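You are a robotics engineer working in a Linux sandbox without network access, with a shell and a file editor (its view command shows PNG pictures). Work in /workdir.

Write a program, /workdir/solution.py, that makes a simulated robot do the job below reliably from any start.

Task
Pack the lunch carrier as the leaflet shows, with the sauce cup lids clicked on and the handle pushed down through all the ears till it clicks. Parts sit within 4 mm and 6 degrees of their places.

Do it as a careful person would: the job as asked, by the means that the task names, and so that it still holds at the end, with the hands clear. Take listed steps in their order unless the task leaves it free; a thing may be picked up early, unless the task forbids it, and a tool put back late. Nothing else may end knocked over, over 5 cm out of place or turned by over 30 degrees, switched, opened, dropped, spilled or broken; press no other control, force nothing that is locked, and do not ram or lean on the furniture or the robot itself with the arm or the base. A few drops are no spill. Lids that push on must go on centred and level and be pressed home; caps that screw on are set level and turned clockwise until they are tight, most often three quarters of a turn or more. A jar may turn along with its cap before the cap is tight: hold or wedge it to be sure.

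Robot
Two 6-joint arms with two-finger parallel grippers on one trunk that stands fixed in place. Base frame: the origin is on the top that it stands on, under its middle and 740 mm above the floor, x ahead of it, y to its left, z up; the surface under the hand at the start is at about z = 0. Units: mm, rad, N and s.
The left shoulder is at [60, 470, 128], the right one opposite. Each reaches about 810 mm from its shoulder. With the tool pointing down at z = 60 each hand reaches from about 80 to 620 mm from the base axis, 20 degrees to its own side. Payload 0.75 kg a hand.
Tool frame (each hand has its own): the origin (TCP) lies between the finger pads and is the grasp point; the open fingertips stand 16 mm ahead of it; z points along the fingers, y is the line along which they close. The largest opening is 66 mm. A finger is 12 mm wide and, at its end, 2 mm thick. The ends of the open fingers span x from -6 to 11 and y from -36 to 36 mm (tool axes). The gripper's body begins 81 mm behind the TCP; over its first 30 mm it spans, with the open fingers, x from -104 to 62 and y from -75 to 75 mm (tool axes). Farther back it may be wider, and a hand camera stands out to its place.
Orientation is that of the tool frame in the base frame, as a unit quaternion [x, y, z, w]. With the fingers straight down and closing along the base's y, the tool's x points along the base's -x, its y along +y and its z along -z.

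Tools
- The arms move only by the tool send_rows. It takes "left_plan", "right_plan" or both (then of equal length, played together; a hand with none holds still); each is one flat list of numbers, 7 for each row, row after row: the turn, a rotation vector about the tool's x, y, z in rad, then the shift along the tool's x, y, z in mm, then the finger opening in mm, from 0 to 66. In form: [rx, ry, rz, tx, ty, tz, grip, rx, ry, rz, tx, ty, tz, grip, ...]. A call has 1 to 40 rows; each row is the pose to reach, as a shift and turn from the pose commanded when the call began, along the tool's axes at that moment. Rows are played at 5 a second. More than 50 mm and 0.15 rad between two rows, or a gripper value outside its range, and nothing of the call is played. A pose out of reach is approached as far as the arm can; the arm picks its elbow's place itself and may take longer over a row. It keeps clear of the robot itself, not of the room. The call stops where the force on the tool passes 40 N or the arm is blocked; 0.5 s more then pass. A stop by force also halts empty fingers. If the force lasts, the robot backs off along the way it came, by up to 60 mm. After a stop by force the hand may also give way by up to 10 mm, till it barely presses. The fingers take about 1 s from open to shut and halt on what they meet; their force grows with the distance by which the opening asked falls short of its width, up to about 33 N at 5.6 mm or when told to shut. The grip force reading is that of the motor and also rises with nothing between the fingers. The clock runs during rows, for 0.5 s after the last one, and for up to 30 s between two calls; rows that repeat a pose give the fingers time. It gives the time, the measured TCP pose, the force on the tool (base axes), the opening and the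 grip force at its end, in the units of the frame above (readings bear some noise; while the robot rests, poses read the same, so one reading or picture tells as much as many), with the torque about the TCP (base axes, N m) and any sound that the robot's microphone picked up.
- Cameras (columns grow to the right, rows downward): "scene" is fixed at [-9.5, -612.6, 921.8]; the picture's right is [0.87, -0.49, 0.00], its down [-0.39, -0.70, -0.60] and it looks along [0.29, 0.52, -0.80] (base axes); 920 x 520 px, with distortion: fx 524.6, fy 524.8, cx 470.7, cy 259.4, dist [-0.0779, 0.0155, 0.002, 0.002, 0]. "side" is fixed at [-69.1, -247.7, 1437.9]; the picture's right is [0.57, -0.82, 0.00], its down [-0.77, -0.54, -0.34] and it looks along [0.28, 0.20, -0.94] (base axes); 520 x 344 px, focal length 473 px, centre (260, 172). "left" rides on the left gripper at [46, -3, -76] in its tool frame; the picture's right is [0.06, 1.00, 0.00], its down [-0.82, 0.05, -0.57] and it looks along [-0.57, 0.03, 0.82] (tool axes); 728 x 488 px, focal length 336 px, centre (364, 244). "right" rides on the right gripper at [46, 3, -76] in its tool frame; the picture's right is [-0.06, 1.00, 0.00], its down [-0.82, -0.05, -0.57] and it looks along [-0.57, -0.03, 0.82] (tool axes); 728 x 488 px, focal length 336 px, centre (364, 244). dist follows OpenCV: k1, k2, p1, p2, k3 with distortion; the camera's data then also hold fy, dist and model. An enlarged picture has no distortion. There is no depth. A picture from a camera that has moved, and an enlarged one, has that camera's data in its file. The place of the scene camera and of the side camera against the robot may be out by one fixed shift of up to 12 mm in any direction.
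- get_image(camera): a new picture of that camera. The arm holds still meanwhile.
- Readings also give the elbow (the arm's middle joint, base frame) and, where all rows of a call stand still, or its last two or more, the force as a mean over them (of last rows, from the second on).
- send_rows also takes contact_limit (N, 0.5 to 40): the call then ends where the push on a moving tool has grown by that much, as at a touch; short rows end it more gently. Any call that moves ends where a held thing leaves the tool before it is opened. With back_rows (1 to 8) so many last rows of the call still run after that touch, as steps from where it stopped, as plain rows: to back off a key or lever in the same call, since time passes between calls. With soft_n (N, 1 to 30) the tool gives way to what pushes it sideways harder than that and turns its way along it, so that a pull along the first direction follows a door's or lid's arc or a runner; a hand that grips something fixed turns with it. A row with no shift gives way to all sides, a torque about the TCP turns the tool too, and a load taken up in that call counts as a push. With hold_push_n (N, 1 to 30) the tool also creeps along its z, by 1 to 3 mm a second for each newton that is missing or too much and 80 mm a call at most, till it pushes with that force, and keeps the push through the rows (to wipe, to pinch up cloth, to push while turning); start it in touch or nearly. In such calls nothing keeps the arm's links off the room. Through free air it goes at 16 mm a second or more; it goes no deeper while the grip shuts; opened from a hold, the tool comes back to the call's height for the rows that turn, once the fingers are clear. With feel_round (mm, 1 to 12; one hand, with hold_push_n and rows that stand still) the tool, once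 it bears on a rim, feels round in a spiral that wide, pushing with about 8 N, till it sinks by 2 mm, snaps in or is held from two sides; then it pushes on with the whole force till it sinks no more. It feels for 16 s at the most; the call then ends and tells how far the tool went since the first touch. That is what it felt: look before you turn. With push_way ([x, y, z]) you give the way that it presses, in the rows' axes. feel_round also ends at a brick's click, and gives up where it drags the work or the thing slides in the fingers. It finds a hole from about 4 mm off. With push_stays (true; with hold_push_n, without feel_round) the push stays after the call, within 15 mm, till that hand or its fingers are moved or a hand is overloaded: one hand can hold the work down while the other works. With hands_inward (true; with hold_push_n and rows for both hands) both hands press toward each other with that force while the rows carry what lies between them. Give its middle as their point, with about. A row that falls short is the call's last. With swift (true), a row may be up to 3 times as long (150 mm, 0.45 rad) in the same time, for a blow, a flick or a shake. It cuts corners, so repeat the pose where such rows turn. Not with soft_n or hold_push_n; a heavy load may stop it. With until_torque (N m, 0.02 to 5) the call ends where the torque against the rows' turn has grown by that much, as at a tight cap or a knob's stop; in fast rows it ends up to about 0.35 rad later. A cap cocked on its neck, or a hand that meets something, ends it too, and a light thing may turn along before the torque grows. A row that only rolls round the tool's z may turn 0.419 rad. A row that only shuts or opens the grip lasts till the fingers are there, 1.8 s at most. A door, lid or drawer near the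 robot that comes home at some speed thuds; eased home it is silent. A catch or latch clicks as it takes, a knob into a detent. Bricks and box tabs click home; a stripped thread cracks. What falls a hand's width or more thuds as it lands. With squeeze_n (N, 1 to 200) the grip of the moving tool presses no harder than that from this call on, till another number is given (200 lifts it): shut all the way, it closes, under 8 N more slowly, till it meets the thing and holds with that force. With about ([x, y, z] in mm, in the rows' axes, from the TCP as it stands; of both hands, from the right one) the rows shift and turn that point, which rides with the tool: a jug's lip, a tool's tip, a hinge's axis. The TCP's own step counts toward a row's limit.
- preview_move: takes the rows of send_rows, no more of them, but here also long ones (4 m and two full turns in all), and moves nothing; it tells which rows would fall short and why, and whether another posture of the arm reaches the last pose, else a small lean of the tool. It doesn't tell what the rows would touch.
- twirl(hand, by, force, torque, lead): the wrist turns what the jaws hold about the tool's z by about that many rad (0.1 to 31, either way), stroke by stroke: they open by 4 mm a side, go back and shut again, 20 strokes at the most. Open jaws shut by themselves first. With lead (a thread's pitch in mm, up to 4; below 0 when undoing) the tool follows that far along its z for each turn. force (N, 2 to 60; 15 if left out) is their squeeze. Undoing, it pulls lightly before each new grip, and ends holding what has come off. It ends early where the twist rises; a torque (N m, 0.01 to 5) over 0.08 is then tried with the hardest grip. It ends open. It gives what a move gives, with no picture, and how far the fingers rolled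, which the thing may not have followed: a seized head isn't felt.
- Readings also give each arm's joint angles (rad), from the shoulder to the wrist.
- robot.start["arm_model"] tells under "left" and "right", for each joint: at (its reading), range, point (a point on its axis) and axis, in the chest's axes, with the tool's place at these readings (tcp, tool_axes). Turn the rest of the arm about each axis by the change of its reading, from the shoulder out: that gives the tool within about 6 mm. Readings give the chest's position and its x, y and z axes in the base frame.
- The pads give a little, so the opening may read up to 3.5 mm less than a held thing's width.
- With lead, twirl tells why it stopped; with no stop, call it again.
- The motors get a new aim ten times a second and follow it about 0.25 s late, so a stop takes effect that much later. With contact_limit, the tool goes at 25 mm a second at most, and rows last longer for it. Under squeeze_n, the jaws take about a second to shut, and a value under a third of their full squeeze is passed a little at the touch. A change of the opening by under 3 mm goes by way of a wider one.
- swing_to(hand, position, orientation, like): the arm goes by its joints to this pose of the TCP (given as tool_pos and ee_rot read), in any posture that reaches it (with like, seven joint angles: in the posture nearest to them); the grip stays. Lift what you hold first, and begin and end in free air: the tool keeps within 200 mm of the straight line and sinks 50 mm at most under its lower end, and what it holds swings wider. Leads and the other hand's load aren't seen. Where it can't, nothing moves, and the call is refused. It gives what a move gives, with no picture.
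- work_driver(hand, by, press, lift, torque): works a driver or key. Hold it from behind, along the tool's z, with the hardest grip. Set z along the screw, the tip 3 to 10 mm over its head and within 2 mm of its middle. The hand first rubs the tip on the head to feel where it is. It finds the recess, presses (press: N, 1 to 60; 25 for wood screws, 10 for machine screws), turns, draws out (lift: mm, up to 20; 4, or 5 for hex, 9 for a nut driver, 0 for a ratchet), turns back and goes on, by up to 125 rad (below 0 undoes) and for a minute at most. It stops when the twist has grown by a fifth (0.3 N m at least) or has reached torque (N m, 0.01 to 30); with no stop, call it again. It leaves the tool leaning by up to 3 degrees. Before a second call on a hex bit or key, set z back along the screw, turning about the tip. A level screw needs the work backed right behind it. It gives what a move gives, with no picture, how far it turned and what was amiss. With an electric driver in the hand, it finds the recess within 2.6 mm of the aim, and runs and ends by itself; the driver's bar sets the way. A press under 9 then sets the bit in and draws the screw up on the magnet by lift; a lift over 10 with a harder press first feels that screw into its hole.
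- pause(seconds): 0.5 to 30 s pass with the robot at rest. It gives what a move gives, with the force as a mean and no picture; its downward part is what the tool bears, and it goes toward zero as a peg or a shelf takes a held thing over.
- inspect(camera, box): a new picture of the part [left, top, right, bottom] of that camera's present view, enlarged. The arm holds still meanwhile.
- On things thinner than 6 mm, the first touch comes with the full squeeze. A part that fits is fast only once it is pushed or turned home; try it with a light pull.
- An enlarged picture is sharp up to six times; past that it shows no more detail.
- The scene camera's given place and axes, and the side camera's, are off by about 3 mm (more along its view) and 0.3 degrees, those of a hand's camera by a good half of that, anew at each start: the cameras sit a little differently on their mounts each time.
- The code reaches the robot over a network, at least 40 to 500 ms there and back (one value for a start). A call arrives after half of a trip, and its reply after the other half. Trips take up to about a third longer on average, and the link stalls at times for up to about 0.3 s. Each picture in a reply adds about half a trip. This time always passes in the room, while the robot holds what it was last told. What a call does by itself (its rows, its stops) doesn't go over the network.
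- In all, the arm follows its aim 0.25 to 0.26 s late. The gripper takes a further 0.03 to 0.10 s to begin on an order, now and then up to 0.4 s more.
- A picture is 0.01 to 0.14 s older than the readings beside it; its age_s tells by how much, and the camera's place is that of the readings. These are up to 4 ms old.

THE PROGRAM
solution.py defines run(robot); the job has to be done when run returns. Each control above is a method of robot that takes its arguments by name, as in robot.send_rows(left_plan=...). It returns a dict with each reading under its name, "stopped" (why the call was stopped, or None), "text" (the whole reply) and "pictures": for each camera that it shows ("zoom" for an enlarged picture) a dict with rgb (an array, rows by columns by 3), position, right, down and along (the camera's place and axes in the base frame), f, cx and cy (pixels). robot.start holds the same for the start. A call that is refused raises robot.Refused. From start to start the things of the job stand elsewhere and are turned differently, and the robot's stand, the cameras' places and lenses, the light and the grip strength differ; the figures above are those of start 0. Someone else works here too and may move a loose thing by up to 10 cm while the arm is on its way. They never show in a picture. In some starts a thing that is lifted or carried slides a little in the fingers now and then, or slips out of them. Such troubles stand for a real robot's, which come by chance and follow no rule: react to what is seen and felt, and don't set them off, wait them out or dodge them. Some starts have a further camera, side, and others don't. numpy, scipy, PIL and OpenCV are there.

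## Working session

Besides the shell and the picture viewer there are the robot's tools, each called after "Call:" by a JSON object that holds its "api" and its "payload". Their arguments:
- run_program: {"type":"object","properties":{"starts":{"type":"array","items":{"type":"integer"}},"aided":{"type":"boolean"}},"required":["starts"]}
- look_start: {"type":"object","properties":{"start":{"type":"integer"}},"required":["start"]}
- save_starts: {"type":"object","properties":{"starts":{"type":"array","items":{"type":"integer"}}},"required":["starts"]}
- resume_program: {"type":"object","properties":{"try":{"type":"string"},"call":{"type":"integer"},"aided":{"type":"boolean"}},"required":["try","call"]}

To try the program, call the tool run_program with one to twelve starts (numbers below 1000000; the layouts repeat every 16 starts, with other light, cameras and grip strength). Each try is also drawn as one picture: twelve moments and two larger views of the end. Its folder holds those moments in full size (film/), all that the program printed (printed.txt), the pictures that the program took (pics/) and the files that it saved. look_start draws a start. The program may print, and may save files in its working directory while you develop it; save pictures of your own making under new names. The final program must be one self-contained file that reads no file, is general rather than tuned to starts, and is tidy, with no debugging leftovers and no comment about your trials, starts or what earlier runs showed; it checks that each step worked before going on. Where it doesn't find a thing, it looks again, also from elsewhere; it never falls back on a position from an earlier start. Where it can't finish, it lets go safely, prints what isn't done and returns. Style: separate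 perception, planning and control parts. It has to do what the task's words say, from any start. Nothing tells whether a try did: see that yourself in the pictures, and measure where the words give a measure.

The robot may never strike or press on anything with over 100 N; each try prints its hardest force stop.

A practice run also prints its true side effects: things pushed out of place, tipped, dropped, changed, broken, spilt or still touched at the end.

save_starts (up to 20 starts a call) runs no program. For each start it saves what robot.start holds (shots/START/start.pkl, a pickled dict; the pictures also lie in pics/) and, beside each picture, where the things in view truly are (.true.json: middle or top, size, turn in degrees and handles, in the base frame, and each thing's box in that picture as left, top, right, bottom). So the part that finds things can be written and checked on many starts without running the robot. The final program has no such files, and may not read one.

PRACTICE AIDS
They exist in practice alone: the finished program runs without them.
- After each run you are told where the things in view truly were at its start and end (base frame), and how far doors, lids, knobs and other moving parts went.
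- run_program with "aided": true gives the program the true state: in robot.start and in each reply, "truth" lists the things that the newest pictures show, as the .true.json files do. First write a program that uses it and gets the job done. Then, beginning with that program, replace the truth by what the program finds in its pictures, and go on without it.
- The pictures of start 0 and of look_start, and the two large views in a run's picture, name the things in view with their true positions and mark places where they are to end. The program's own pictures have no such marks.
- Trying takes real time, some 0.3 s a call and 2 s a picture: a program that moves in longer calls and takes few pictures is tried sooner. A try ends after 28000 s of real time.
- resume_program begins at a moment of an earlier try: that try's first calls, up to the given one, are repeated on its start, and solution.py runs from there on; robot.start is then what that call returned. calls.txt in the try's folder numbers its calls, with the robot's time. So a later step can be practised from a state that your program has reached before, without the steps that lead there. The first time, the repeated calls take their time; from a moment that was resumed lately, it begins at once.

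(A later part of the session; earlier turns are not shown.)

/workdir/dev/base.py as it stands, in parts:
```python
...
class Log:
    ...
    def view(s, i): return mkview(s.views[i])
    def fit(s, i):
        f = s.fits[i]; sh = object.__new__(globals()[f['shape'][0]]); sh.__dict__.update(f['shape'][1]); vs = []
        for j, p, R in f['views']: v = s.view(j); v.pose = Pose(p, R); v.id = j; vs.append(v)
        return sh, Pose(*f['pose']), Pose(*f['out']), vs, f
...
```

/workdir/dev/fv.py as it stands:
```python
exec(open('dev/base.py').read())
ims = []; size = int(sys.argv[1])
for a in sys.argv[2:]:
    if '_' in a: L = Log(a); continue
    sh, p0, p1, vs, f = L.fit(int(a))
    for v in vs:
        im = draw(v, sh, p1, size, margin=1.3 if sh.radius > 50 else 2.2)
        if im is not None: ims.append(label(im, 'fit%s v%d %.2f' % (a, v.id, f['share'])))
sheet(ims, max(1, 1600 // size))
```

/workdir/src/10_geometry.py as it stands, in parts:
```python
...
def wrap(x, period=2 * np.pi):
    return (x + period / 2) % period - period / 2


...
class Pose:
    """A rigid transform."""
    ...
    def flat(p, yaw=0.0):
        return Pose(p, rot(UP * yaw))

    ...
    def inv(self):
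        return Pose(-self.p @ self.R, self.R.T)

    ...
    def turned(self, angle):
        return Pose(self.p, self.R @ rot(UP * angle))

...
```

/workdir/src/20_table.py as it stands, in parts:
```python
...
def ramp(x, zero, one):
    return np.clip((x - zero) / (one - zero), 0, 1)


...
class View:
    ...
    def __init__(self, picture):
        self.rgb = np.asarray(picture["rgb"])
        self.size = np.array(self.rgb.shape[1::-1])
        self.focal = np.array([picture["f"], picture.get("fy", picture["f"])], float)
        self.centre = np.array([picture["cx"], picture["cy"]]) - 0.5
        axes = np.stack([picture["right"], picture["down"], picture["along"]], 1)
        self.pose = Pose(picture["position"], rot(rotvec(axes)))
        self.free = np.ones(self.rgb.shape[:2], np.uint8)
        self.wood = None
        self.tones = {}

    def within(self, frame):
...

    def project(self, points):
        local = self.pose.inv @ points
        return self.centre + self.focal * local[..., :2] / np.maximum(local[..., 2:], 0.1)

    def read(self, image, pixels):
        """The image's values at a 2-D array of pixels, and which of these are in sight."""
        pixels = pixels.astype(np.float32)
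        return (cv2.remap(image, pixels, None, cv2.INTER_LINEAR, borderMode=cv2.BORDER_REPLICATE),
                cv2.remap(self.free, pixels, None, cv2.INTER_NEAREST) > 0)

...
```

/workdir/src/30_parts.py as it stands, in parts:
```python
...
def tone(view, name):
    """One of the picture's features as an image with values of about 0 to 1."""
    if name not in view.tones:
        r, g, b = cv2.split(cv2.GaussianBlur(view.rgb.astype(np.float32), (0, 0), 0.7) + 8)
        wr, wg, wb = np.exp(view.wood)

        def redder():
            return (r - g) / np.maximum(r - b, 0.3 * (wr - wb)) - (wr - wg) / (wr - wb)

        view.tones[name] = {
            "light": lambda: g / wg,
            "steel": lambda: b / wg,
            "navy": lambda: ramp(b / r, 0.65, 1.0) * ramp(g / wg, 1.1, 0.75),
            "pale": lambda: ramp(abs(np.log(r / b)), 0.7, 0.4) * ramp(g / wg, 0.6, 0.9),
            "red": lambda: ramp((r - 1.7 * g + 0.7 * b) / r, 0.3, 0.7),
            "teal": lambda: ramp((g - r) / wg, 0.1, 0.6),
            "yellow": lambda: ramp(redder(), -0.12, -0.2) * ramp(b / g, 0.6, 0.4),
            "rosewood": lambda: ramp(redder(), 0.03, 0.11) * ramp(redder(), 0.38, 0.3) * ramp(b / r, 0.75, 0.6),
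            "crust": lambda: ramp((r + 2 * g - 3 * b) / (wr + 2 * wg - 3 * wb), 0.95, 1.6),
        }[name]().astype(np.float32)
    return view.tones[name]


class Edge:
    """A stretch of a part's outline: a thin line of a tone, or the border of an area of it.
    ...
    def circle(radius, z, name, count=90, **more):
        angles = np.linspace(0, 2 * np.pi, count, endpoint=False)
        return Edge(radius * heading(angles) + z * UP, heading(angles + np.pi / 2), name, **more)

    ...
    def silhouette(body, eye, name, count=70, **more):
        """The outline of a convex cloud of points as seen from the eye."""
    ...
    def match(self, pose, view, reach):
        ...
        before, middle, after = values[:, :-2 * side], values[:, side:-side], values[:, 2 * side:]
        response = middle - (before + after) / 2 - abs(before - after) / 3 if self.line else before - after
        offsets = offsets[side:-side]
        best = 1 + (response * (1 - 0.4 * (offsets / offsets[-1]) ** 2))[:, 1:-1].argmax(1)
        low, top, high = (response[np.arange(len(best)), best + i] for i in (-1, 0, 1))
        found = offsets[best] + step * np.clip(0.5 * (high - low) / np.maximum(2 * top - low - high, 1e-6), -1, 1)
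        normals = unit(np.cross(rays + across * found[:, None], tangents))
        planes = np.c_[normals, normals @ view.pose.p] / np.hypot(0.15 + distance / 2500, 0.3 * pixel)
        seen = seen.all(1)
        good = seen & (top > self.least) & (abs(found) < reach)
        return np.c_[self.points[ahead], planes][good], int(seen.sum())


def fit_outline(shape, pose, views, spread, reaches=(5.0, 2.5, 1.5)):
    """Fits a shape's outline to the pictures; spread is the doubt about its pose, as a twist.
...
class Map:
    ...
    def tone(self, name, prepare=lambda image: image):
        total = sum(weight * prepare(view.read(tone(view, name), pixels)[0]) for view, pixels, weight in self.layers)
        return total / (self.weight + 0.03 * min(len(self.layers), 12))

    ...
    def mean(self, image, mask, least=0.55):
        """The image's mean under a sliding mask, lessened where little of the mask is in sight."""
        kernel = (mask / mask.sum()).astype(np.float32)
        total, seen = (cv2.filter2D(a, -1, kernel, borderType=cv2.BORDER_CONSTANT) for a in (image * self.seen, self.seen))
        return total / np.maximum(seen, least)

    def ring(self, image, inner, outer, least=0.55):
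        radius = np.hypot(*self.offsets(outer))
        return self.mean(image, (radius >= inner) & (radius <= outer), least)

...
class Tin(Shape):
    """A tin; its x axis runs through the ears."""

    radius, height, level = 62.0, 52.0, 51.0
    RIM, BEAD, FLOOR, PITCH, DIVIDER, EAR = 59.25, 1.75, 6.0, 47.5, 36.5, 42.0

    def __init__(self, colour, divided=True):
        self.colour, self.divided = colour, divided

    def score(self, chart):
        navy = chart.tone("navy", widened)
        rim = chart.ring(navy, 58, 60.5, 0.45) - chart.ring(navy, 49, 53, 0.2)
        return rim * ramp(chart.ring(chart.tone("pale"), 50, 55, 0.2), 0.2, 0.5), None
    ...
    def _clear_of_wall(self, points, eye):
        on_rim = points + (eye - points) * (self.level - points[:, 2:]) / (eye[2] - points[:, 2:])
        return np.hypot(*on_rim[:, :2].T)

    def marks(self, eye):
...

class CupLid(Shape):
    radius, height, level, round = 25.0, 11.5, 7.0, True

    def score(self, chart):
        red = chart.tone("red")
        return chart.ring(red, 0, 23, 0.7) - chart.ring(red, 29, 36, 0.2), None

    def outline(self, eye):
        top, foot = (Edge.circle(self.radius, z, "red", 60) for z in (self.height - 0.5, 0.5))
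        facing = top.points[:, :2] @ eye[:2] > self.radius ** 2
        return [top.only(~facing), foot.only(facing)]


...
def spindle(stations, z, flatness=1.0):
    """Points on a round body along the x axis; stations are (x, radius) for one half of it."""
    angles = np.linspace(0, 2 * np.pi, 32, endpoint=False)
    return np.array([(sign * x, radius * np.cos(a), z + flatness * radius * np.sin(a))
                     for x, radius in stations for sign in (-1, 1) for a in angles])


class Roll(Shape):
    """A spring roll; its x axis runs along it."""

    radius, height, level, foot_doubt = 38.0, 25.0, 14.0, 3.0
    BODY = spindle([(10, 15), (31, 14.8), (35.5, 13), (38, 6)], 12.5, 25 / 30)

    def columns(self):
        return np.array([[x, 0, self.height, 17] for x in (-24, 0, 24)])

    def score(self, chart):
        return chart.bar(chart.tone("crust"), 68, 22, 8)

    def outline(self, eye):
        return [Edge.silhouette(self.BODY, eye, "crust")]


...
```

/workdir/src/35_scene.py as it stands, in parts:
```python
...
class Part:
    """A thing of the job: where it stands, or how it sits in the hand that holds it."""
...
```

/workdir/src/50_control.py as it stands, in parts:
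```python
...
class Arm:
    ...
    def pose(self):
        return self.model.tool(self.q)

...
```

```bash
cd /workdir && python3 dev/fv.py 390 011_2 66 69 46 54 && python3 - <<'E'
exec(open('dev/base.py').read())
L=Log('011_2')
sh,p0,p1,vs,f=L.fit(69)
for v in vs:
    print('wood',np.exp(v.wood))
    for pt in [(0,0,25),(0,10,22),(0,-10,22),(30,0,24),(0,20,0),(0,-20,0),(45,0,0),(0,-45,0)]:
        px=v.project(p0@pt).astype(int); print(pt, v.rgb[px[1]-1:px[1]+2,px[0]-1:px[0]+2].mean((0,1)))
E
```

```text
wood [135.55  93.19  55.22]
(0, 0, 25) [176.   119.89  49.33]
(0, 10, 22) [119.11  80.89  19.  ]
(0, -10, 22) [157.56 110.33  34.89]
(30, 0, 24) [151.33 104.44  35.33]
(0, 20, 0) [71.11 70.33 70.56]
(0, -20, 0) [55.44 51.67 46.33]
(45, 0, 0) [50.   43.56 31.33]
(0, -45, 0) [118.56 112.22 102.56]
wood [146.33 100.23  58.05]
(0, 0, 25) [99.67 76.67 70.33]
(0, 10, 22) [194.33 169.44 134.78]
(0, -10, 22) [210.   155.    78.67]
(30, 0, 24) [33.33 37.11 58.67]
(0, 20, 0) [175.89 150.33 116.11]
(0, -20, 0) [198.67 173.67 139.11]
(45, 0, 0) [167.67 141.56 107.78]
(0, -45, 0) [188.11 126.67  57.89]
```

View /workdir/view/a.png

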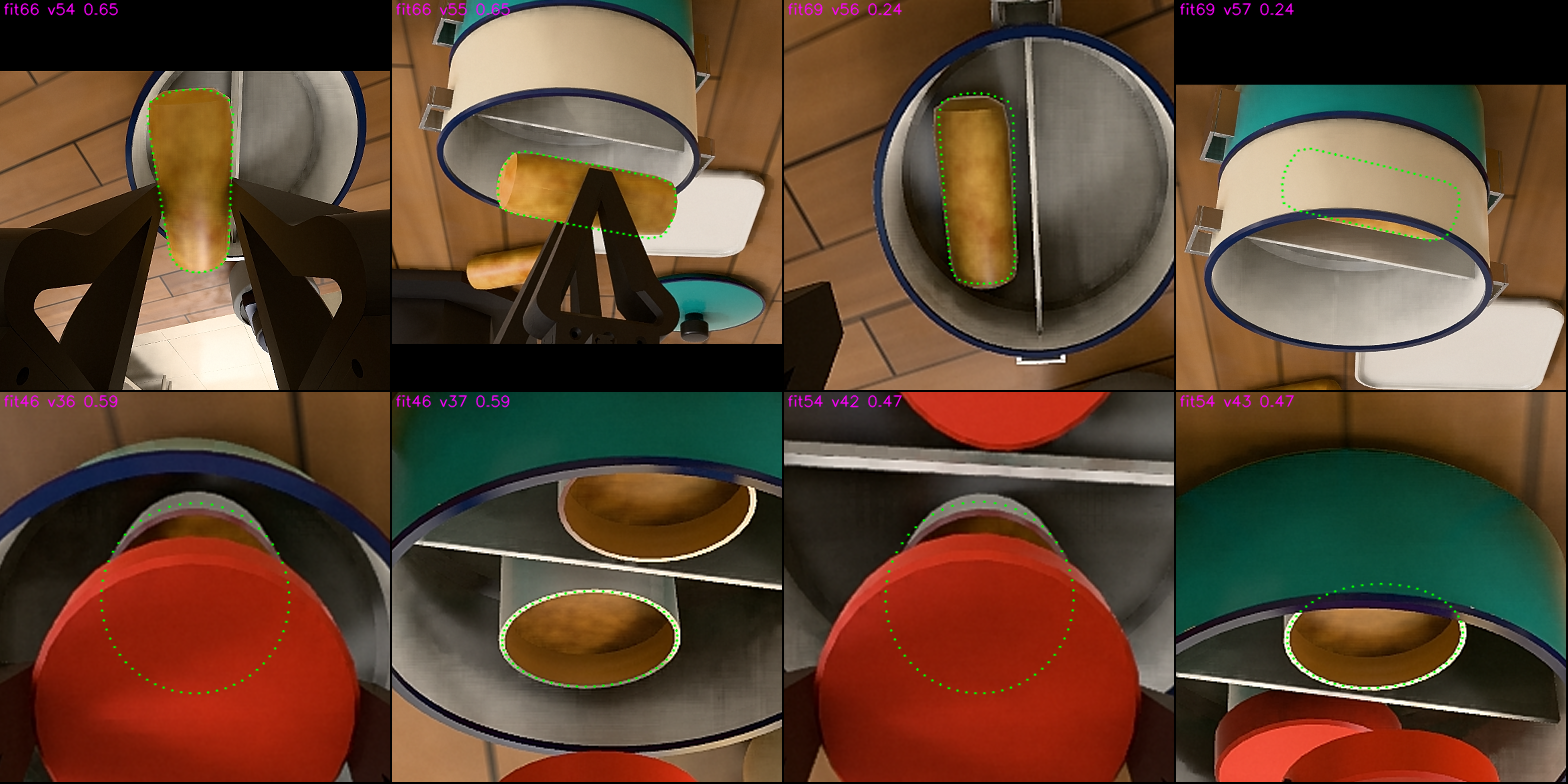

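```bash
cd /workdir && python3 - <<'E'
exec(open('dev/base.py').read())
L=Log('011_13')
last=None
for n,name,kw,d in L.log:
    if 96<=n<=128:
        tr=d.get('truth')
        cups=[t['centre'] for t in tr if t['name'] in('sauce cup','teal tin')] if tr else None
        print(n,name,kw.get('camera',''),d.get('time'),d.get('left_tool_pos'),d.get('left_width'),cups)
E
```

```text
96 send_rows  179.8 [284.4, 380.8, 37.6] 41.8 [[194.0, -17.0, 26.0], [283.0, 384.0, 16.0], [202.0, 11.0, 23.0]]
97 send_rows  182.6 [284.6, 381.3, 81.6] 41.8 [[194.0, -17.0, 26.0], [283.0, 384.0, 60.0], [202.0, 11.0, 23.0]]
98 send_rows  188.0 [180.3, -51.8, 106.9] 41.8 [[194.0, -17.0, 26.0], [184.0, -45.0, 85.0], [202.0, 11.0, 23.0]]
99 pause  189.2 [180.2, -52.1, 107.1] 41.8 [[194.0, -17.0, 26.0], [184.0, -45.0, 85.0], [202.0, 11.0, 23.0]]
100 get_image left None None None [[194.0, -17.0, 26.0], [184.0, -45.0, 85.0], [202.0, 11.0, 23.0]]
101 inspect right None None None [[194.0, -17.0, 26.0], [184.0, -45.0, 85.0], [202.0, 11.0, 23.0]]
102 send_rows  192.3 [180.2, -51.8, 87.6] 41.8 [[194.0, -17.0, 26.0], [184.0, -45.0, 65.0], [202.0, 11.0, 23.0]]
103 send_rows  194.8 [180.9, -52.7, 52.9] 41.8 [[194.0, -17.0, 26.0], [185.0, -45.0, 31.0], [202.0, 11.0, 23.0]]
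104 send_rows  197.0 [181.0, -52.3, 45.1] 41.8 [[194.0, -17.0, 26.0], [185.0, -45.0, 23.0], [202.0, 11.0, 23.0]]
105 send_rows  198.4 [180.7, -51.5, 41.4] 48.8 [[194.0, -17.0, 26.0], [186.0, -46.0, 23.0], [202.0, 11.0, 23.0]]
106 send_rows  201.1 [180.9, -51.7, 85.3] 48.8 [[194.0, -17.0, 26.0], [186.0, -46.0, 23.0], [202.0, 11.0, 23.0]]
107 send_rows  203.9 [196.3, -3.2, 191.3] 65.9 [[194.0, -17.0, 26.0], [186.0, -46.0, 23.0], [202.0, 11.0, 23.0]]
108 pause  205.2 [196.4, -3.1, 192.0] 65.9 [[194.0, -17.0, 26.0], [186.0, -46.0, 23.0], [202.0, 11.0, 23.0]]
109 get_image left None None None [[194.0, -17.0, 26.0], [186.0, -46.0, 23.0], [202.0, 11.0, 23.0]]
110 inspect right None None None [[194.0, -17.0, 26.0], [186.0, -46.0, 23.0], [202.0, 11.0, 23.0]]
111 send_rows  211.1 [422.5, 392.9, 114.9] 65.9 [[194.0, -17.0, 26.0], [186.0, -46.0, 23.0], [202.0, 11.0, 23.0]]
112 pause  212.3 [422.3, 393.0, 114.8] 65.9 [[194.0, -17.0, 26.0], [186.0, -46.0, 23.0], [202.0, 11.0, 23.0]]
113 get_image left None None None [[194.0, -17.0, 26.0], [186.0, -46.0, 23.0], [202.0, 11.0, 23.0]]
114 send_rows  215.1 [435.1, 391.0, 50.7] 65.9 [[194.0, -17.0, 26.0], [186.0, -46.0, 23.0], [202.0, 11.0, 23.0]]
115 pause  216.4 [434.9, 391.1, 50.4] 65.9 [[194.0, -17.0, 26.0], [186.0, -46.0, 23.0], [202.0, 11.0, 23.0]]
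116 get_image left None None None [[194.0, -17.0, 26.0], [186.0, -46.0, 23.0], [202.0, 11.0, 23.0]]
117 send_rows  219.2 [435.0, 390.0, 33.1] 65.9 [[194.0, -17.0, 26.0], [186.0, -46.0, 23.0], [202.0, 11.0, 23.0]]
118 send_rows  221.4 [435.9, 389.7, 20.2] 65.9 [[194.0, -17.0, 26.0], [186.0, -46.0, 23.0], [202.0, 11.0, 23.0]]
119 send_rows  223.7 [435.5, 389.4, 19.9] 49.6 [[194.0, -17.0, 26.0], [186.0, -46.0, 23.0], [202.0, 11.0, 23.0]]
120 send_rows  226.5 [435.2, 389.4, 62.5] 49.6 [[194.0, -17.0, 26.0], [186.0, -46.0, 23.0], [202.0, 11.0, 23.0]]
121 send_rows  233.3 [196.5, 3.6, 103.2] 49.6 [[194.0, -17.0, 26.0], [186.0, -46.0, 23.0], [202.0, 11.0, 23.0]]
122 pause  234.6 [196.5, 3.4, 103.3] 49.6 [[194.0, -17.0, 26.0], [186.0, -46.0, 23.0], [202.0, 11.0, 23.0]]
123 get_image left None None None [[194.0, -17.0, 26.0], [186.0, -46.0, 23.0], [202.0, 11.0, 23.0]]
124 inspect right None None None [[194.0, -17.0, 26.0], [186.0, -46.0, 23.0], [202.0, 11.0, 23.0]]
125 send_rows  238.0 [196.8, 4.7, 76.8] 49.6 [[194.0, -17.0, 26.0], [186.0, -46.0, 23.0], [202.0, 11.0, 23.0]]
126 send_rows  240.1 [196.4, 5.5, 60.8] 49.6 [[194.0, -17.0, 26.0], [186.0, -46.0, 23.0], [202.0, 11.0, 23.0]]
127 send_rows  243.5 [198.0, 5.1, 62.7] 49.6 [[194.0, -17.0, 26.0], [186.0, -46.0, 23.0], [202.0, 11.0, 23.0]]
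128 send_rows  245.7 [198.0, 4.4, 50.1] 49.6 [[194.0, -17.0, 26.0], [186.0, -46.0, 23.0], [202.0, 12.0, 23.0]]
```

```bash
cd /workdir && python3 - <<'E'
exec(open('dev/base.py').read())
L=Log('011_13')
last=None
for n,name,kw,d in L.log:
    if 128<=n<=165 and name=='send_rows':
        tr=d.get('truth')
        cups=[t['centre'] for t in tr if t['name'] in('sauce cup','teal tin','sauce cup lid')] if tr else None
        print(n,d.get('time'),d.get('left_tool_pos'),d.get('left_width'),d.get('left_wrist_force'),cups)
for n,name,kw,d in L.log[-8:]:
    tr=d.get('truth')
    print(n,name,d.get('time'),d.get('right_tool_pos'),d.get('right_width'),d.get('right_grip_force'),[t['centre'] for t in tr if t['name'] in('spring roll',)])
E
```

```text
128 245.7 [198.0, 4.4, 50.1] 49.6 [0.8, -1.5, 8.2] [[194.0, -17.0, 26.0], [186.0, -46.0, 23.0], [202.0, 12.0, 23.0], [202.0, 12.0, 36.0], [73.0, 257.0, 6.0]]
129 247.7 [197.7, 4.1, 49.8] 49.6 [0.0, 0.6, 14.5] [[194.0, -17.0, 26.0], [186.0, -46.0, 23.0], [202.0, 12.0, 23.0], [202.0, 12.0, 36.0], [73.0, 257.0, 6.0]]
130 249.7 [197.5, 4.1, 49.7] 49.6 [1.6, -2.4, 18.9] [[194.0, -17.0, 26.0], [187.0, -45.0, 23.0], [202.0, 12.0, 23.0], [202.0, 12.0, 36.0], [73.0, 257.0, 6.0]]
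131 251.7 [197.2, 4.5, 49.6] 49.6 [0.0, 4.5, 19.1] [[193.0, -17.0, 26.0], [190.0, -44.0, 23.0], [202.0, 12.0, 23.0], [202.0, 12.0, 36.0], [73.0, 257.0, 6.0]]
132 253.6 [197.2, 4.4, 48.9] 49.6 [0.9, -4.7, 33.0] [[193.0, -17.0, 26.0], [194.0, -41.0, 23.0], [202.0, 12.0, 23.0], [202.0, 12.0, 36.0], [73.0, 257.0, 6.0]]
133 255.6 [197.0, 4.8, 47.0] 49.6 [-0.7, -0.6, 35.0] [[193.0, -17.0, 26.0], [195.0, -41.0, 23.0], [201.0, 12.0, 23.0], [201.0, 12.0, 36.0], [73.0, 257.0, 6.0]]
134 259.2 [196.9, 5.3, 46.5] 49.2 [1.1, 0.8, 4.9] [[193.0, -17.0, 26.0], [196.0, -41.0, 23.0], [201.0, 13.0, 23.0], [201.0, 13.0, 36.0], [73.0, 257.0, 6.0]]
135 260.7 [196.7, 5.2, 45.9] 56.2 [0.7, -0.6, 2.6] [[193.0, -17.0, 26.0], [196.0, -41.0, 23.0], [201.0, 13.0, 23.0], [201.0, 13.0, 36.0], [73.0, 257.0, 6.0]]
136 263.4 [196.3, 5.3, 89.4] 56.2 [0.4, 0.7, -5.4] [[193.0, -16.0, 26.0], [196.0, -41.0, 23.0], [201.0, 13.0, 23.0], [201.0, 13.0, 36.0], [73.0, 257.0, 6.0]]
137 266.0 [196.8, -2.6, 190.6] 65.9 [-1.0, 1.2, -5.1] [[193.0, -16.0, 26.0], [196.0, -41.0, 23.0], [201.0, 13.0, 23.0], [201.0, 13.0, 36.0], [73.0, 257.0, 6.0]]
141 273.3 [67.4, 260.1, 117.8] 65.9 [2.2, -6.1, 2.0] [[193.0, -16.0, 26.0], [196.0, -41.0, 23.0], [201.0, 13.0, 23.0], [201.0, 13.0, 36.0], [73.0, 257.0, 6.0]]
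144 277.6 [68.7, 248.6, 49.8] 65.9 [-0.5, -2.0, 3.6] [[193.0, -16.0, 26.0], [196.0, -41.0, 23.0], [201.0, 13.0, 23.0], [201.0, 13.0, 36.0], [73.0, 257.0, 6.0]]
147 281.7 [68.3, 249.1, 32.9] 65.9 [1.5, -1.7, 3.4] [[193.0, -16.0, 26.0], [196.0, -41.0, 23.0], [201.0, 13.0, 23.0], [201.0, 13.0, 36.0], [73.0, 257.0, 6.0]]
148 283.9 [67.9, 249.1, 20.9] 65.9 [2.1, -1.7, 3.8] [[193.0, -16.0, 26.0], [196.0, -41.0, 23.0], [201.0, 13.0, 23.0], [201.0, 13.0, 36.0], [73.0, 257.0, 6.0]]
149 285.6 [66.8, 249.6, 20.1] 49.2 [1.2, -1.8, 2.4] [[193.0, -16.0, 26.0], [196.0, -41.0, 23.0], [201.0, 13.0, 23.0], [201.0, 13.0, 36.0], [72.0, 257.0, 6.0]]
150 288.4 [66.9, 248.7, 65.4] 49.2 [0.0, 1.3, -5.8] [[193.0, -16.0, 26.0], [196.0, -41.0, 23.0], [201.0, 13.0, 23.0], [201.0, 13.0, 36.0], [72.0, 257.0, 51.0]]
151 296.6 [183.3, -53.3, 99.6] 49.2 [-3.1, 15.6, -3.2] [[193.0, -16.0, 26.0], [196.0, -41.0, 23.0], [201.0, 13.0, 23.0], [201.0, 13.0, 36.0], [188.0, -45.0, 85.0]]
155 301.4 [190.9, -46.3, 71.4] 49.2 [2.7, -16.5, 0.4] [[193.0, -16.0, 26.0], [196.0, -41.0, 23.0], [201.0, 13.0, 23.0], [201.0, 13.0, 36.0], [195.0, -38.0, 57.0]]
156 303.6 [191.2, -47.0, 61.9] 49.2 [-0.3, -1.4, 3.3] [[193.0, -16.0, 26.0], [196.0, -41.0, 23.0], [201.0, 13.0, 23.0], [201.0, 13.0, 36.0], [195.0, -39.0, 47.0]]
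157 305.8 [191.9, -49.1, 54.5] 49.2 [-0.2, -3.8, 9.2] [[193.0, -16.0, 26.0], [196.0, -41.0, 23.0], [201.0, 13.0, 23.0], [201.0, 13.0, 36.0], [196.0, -41.0, 40.0]]
158 307.7 [191.9, -49.4, 52.9] 49.2 [-0.3, -2.3, 14.0] [[193.0, -16.0, 26.0], [196.0, -41.0, 23.0], [201.0, 13.0, 23.0], [201.0, 13.0, 36.0], [196.0, -41.0, 39.0]]
159 309.7 [191.8, -49.2, 52.6] 49.2 [-2.6, 4.4, 15.8] [[193.0, -16.0, 26.0], [196.0, -41.0, 23.0], [201.0, 13.0, 23.0], [201.0, 13.0, 36.0], [196.0, -41.0, 39.0]]
160 311.7 [191.7, -49.2, 52.5] 49.2 [2.3, -11.6, 26.5] [[193.0, -16.0, 26.0], [196.0, -41.0, 23.0], [201.0, 13.0, 23.0], [201.0, 13.0, 36.0], [196.0, -41.0, 38.0]]
161 313.7 [191.6, -48.9, 52.2] 49.2 [0.1, -7.0, 28.5] [[193.0, -16.0, 26.0], [196.0, -40.0, 23.0], [201.0, 13.0, 23.0], [201.0, 13.0, 36.0], [196.0, -41.0, 38.0]]
162 315.6 [191.4, -48.6, 51.5] 49.2 [-1.4, -1.0, 31.1] [[193.0, -16.0, 26.0], [196.0, -40.0, 23.0], [201.0, 13.0, 23.0], [201.0, 13.0, 36.0], [196.0, -41.0, 38.0]]
163 319.2 [191.5, -48.4, 51.7] 49.2 [0.0, -2.3, 7.6] [[193.0, -16.0, 26.0], [196.0, -40.0, 24.0], [201.0, 14.0, 23.0], [201.0, 14.0, 36.0], [196.0, -40.0, 39.0]]
164 321.4 [191.1, -47.6, 52.2] 56.2 [-1.2, 5.6, -1.0] [[193.0, -16.0, 26.0], [196.0, -40.0, 23.0], [201.0, 14.0, 23.0], [201.0, 14.0, 36.0], [196.0, -40.0, 39.0]]
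165 324.2 [192.9, -47.5, 97.6] 56.2 [0.1, -1.5, -4.5] [[193.0, -16.0, 26.0], [196.0, -40.0, 23.0], [201.0, 14.0, 23.0], [201.0, 14.0, 36.0], [196.0, -40.0, 39.0]]
197 get_image None None None None [[57.0, -104.0, 13.0], [382.0, -359.0, 13.0]]
198 send_rows 384.2 [55.3, -104.5, 64.9] 65.9 0.0 [[57.0, -104.0, 13.0], [382.0, -359.0, 13.0]]
199 pause 385.5 [55.4, -104.7, 64.6] 65.9 0.1 [[57.0, -104.0, 13.0], [382.0, -359.0, 13.0]]
200 get_image None None None None [[57.0, -104.0, 13.0], [382.0, -359.0, 13.0]]
201 send_rows 388.3 [57.8, -104.8, 47.7] 50.0 0.0 [[57.0, -104.0, 13.0], [382.0, -359.0, 13.0]]
202 send_rows 390.7 [59.2, -105.1, 26.8] 50.0 0.1 [[57.0, -104.0, 13.0], [382.0, -359.0, 13.0]]
203 send_rows 393.3 [59.7, -106.3, 25.1] 30.0 9.7 [[58.0, -105.0, 12.0], [382.0, -359.0, 13.0]]
204 send_rows 396.1 [58.7, -104.4, 68.3] 11.8 0.1 [[47.0, -95.0, 14.0], [382.0, -359.0, 13.0]]
```

```bash
cd /workdir && cp -r src src_v1 && python3 - <<'E'
import re
def sub(path, a, b, n=1):
    s = open(path).read(); assert s.count(a) >= 1, (path, a); open(path, 'w').write(s.replace(a, b) if n == 0 else s.replace(a, b, n))
p='src/20_table.py'
sub(p, "        self.wood = None\n        self.tones = {}\n", "        self.wood = self.screen = None\n        self.tones = {}\n")
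sub(p, "    def project(self, points):", '''    def into(self, tin):
        """The same picture for a look at what lies in a tin, whose walls hide some of it."""
        other = copy.copy(self)
        other.screen = lambda points: tin.shape.hides(tin.pose.inv @ points, tin.pose.inv @ self.pose.p)
        return other

    def project(self, points):''')
p='src/30_parts.py'
sub(p, '''            "crust":''', '''            "warm": lambda: ramp(b / r, 0.8, 0.4),
            "crust":''')
sub(p, "        seen = seen.all(1)\n        good", "        seen = (seen & ~view.screen(probes) if view.screen else seen).all(1)\n        good")
sub(p, "59.25, 1.75, 6.0, 47.5, 36.5, 42.0", "59.25, 1.75, 7.0, 46.3, 36.5, 42.0")
sub(p, '''        on_rim = points + (eye - points) * (self.level - points[:, 2:]) / (eye[2] - points[:, 2:])
        return np.hypot(*on_rim[:, :2].T)
''', '''        on_rim = points + (eye - points) * (self.level - points[..., 2:]) / (eye[2] - points[..., 2:])
        return np.linalg.norm(on_rim[..., :2], axis=-1)

    def hides(self, points, eye):
        """Which points in the tin lie behind its wall or its divider."""
        way = points[..., 1] / (points[..., 1] - eye[1] + 1e-9)
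        behind = (way > 0) & (way < 1) & (points[..., 2] + way * (eye[2] - points[..., 2]) < self.DIVIDER + 1)
        return behind | (self._clear_of_wall(points, eye) > 56.5)
''')
sub(p, '''class CupLid(Shape):
''', '''class PackedCup(Cup):
    def score(self, chart):
        warm = chart.tone("warm") - chart.tone("red")
        return chart.ring(warm, 0, 19, 0.7) - chart.ring(warm, 22, 26, 0.2), None

    def outline(self, eye):
        return [Edge.circle(20.5, self.height, "warm", 60)]


class CupLid(Shape):
''')
sub(p, '''    BODY = spindle([(10, 15)''', '''    TONE = "crust"
    BODY = spindle([(10, 15)''')
sub(p, '''chart.tone("crust")''', '''chart.tone(self.TONE)''')
sub(p, '''        return [Edge.silhouette(self.BODY, eye, "crust")]
''', '''        return [Edge.silhouette(self.BODY, eye, self.TONE)]


class PackedRoll(Roll):
    TONE, foot_doubt = "warm", 0.5
''')
E
python3 - <<'E'
exec(open('dev/base.py').read())
ims=[]
for run in ('011_2','011_13'):
    L=Log(run); tinpose=None
    for i,f in enumerate(L.fits):
        k=f['shape'][0]
        if len(f['views'])>2 or len(f['views'])<2: continue
        if k=='Tin' and f['out'][0][0]>150 and abs(f['out'][0][1])<50: tinpose=Pose(*f['out'])
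        if k in('Cup','Roll','CupLid') and tinpose and np.hypot(*(f['pose'][0]-tinpose.p)[:2])<60 and not f['a']:
            sh,p0,p1,vs,_=L.fit(i); tin=Part('t',Tin('teal')); tin.pose=tinpose
            sh={'Cup':PackedCup(),'Roll':PackedRoll(),'CupLid':sh}[k]
            p0.p[2]=tinpose.p[2]+(30 if k=='CupLid' else 7)
            tr=L.log[f['n']-1][3]['truth']; T=[t for t in tr if t['name']==('cream tin' if k=='Roll' else 'teal tin')][0]
            B=Pose.flat(T['centre'][:2]+[0],np.radians(T['yaw'])); 
            if abs(wrap(B.yaw-tinpose.yaw))>1: B=B.turned(np.pi)
            tt=min((B.inv@t['centre'] for t in tr if t['name']=={'Cup':'sauce cup','Roll':'spring roll','CupLid':'sauce cup lid'}[k]), key=lambda c: np.hypot(*(c-tinpose.inv@p0.p)[:2]))
            s='%s fit%d %s true %s'%(run,i,k,tt[:2])
            for sel in (vs[:1],vs[1:],vs):
                p,share,_=fit_outline(sh,p0,[v.into(tin) for v in sel],(4,4,3 if k=='CupLid' and len(sel)>1 else .3,1e-4,1e-4,.06))
                s+=' | %s %.2f'%((tinpose.inv@p.p).round(1),share)
            print(s)
E
```

```text
011_2 fit33 Cup true [ 1.48 27.47] | [ 1.3 27.8  7.1] 1.00 | [ 0.6 28.2  7.1] 1.00 | [ 1.2 27.8  7.3] 1.00
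011_2 fit40 Cup true [ -0.25 -28.16] | [  0.4 -29.2   7. ] 1.00 | [ -0.1 -28.    7. ] 1.00 | [  0.3 -28.9   7.5] 1.00
011_2 fit46 Cup true [ 1.21 28.43] | [ 1.  28.9  7. ] 0.32 | [ 0.7 29.   7.1] 1.00 | [ 0.8 28.9  7.1] 0.67
011_2 fit48 CupLid true [ 1.67 28.74] | [ 1.4 28.9 30.1] 0.89 | [ 0.9 29.5 30. ] 0.98 | [ 1.2 28.9 30.4] 0.95
011_2 fit54 Cup true [  0.54 -29.12] | [  0.4 -28.    7. ] 0.30 | [ -0.2 -28.    7. ] 1.00 | [ -0.  -28.    7.1] 0.56
011_2 fit56 CupLid true [ -0.34 -26.25] | [ -0.5 -26.7  30. ] 0.84 | [ -0.7 -26.5  30. ] 0.65 | [ -0.5 -26.7  30.1] 0.77
011_2 fit69 Roll true [-0.03 24.04] | [-0.6 24.5  7. ] 0.74 | [ 0.1 25.   7. ] 0.00 | [-0.6 24.5  6.9] 0.80
011_2 fit71 Roll true [-0.03 24.04] | [-0.8 24.6  7. ] 0.73 | [-3.  24.8  7. ] 0.00 | [-0.8 24.6  6.9] 0.77
011_13 fit33 Cup true [-0.54 29.12] | [ 0.4 28.8  6.9] 1.00 | [-1.  29.7  7. ] 1.00 | [ 0.1 28.9  7.4] 1.00
011_13 fit40 Cup true [  0.83 -30.07] | [  1.8 -30.4   6.8] 1.00 | [  1.3 -29.    7. ] 1.00 | [  1.5 -29.8   7.4] 0.85
011_13 fit46 Cup true [-0.54 29.12] | [ 0.  29.8  7. ] 0.35 | [-0.7 30.1  7. ] 1.00 | [-0.4 29.8  7.2] 0.67
011_13 fit48 CupLid true [-0.83 30.07] | [-0.7 30.2 30.1] 0.96 | [-1.6 30.9 30. ] 0.96 | [-0.9 30.2 30.6] 0.93
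011_13 fit54 Cup true [ 10.18 -23.03] | [  1.9 -30.2   7. ] 0.00 | [  7.  -24.8   7. ] 0.35 | [  6.6 -24.3   7. ] 0.22
011_13 fit56 Cup true [ 10.18 -23.03] | [  9.2 -22.4   7. ] 0.42 | [  9.  -21.6   7. ] 1.00 | [  9.2 -22.3   7.4] 0.64
011_13 fit58 CupLid true [  9.89 -22.07] | [ 10.  -23.6  30. ] 0.77 | [  7.9 -17.4  30. ] 0.50 | [  9.6 -22.1  33.1] 0.70
```

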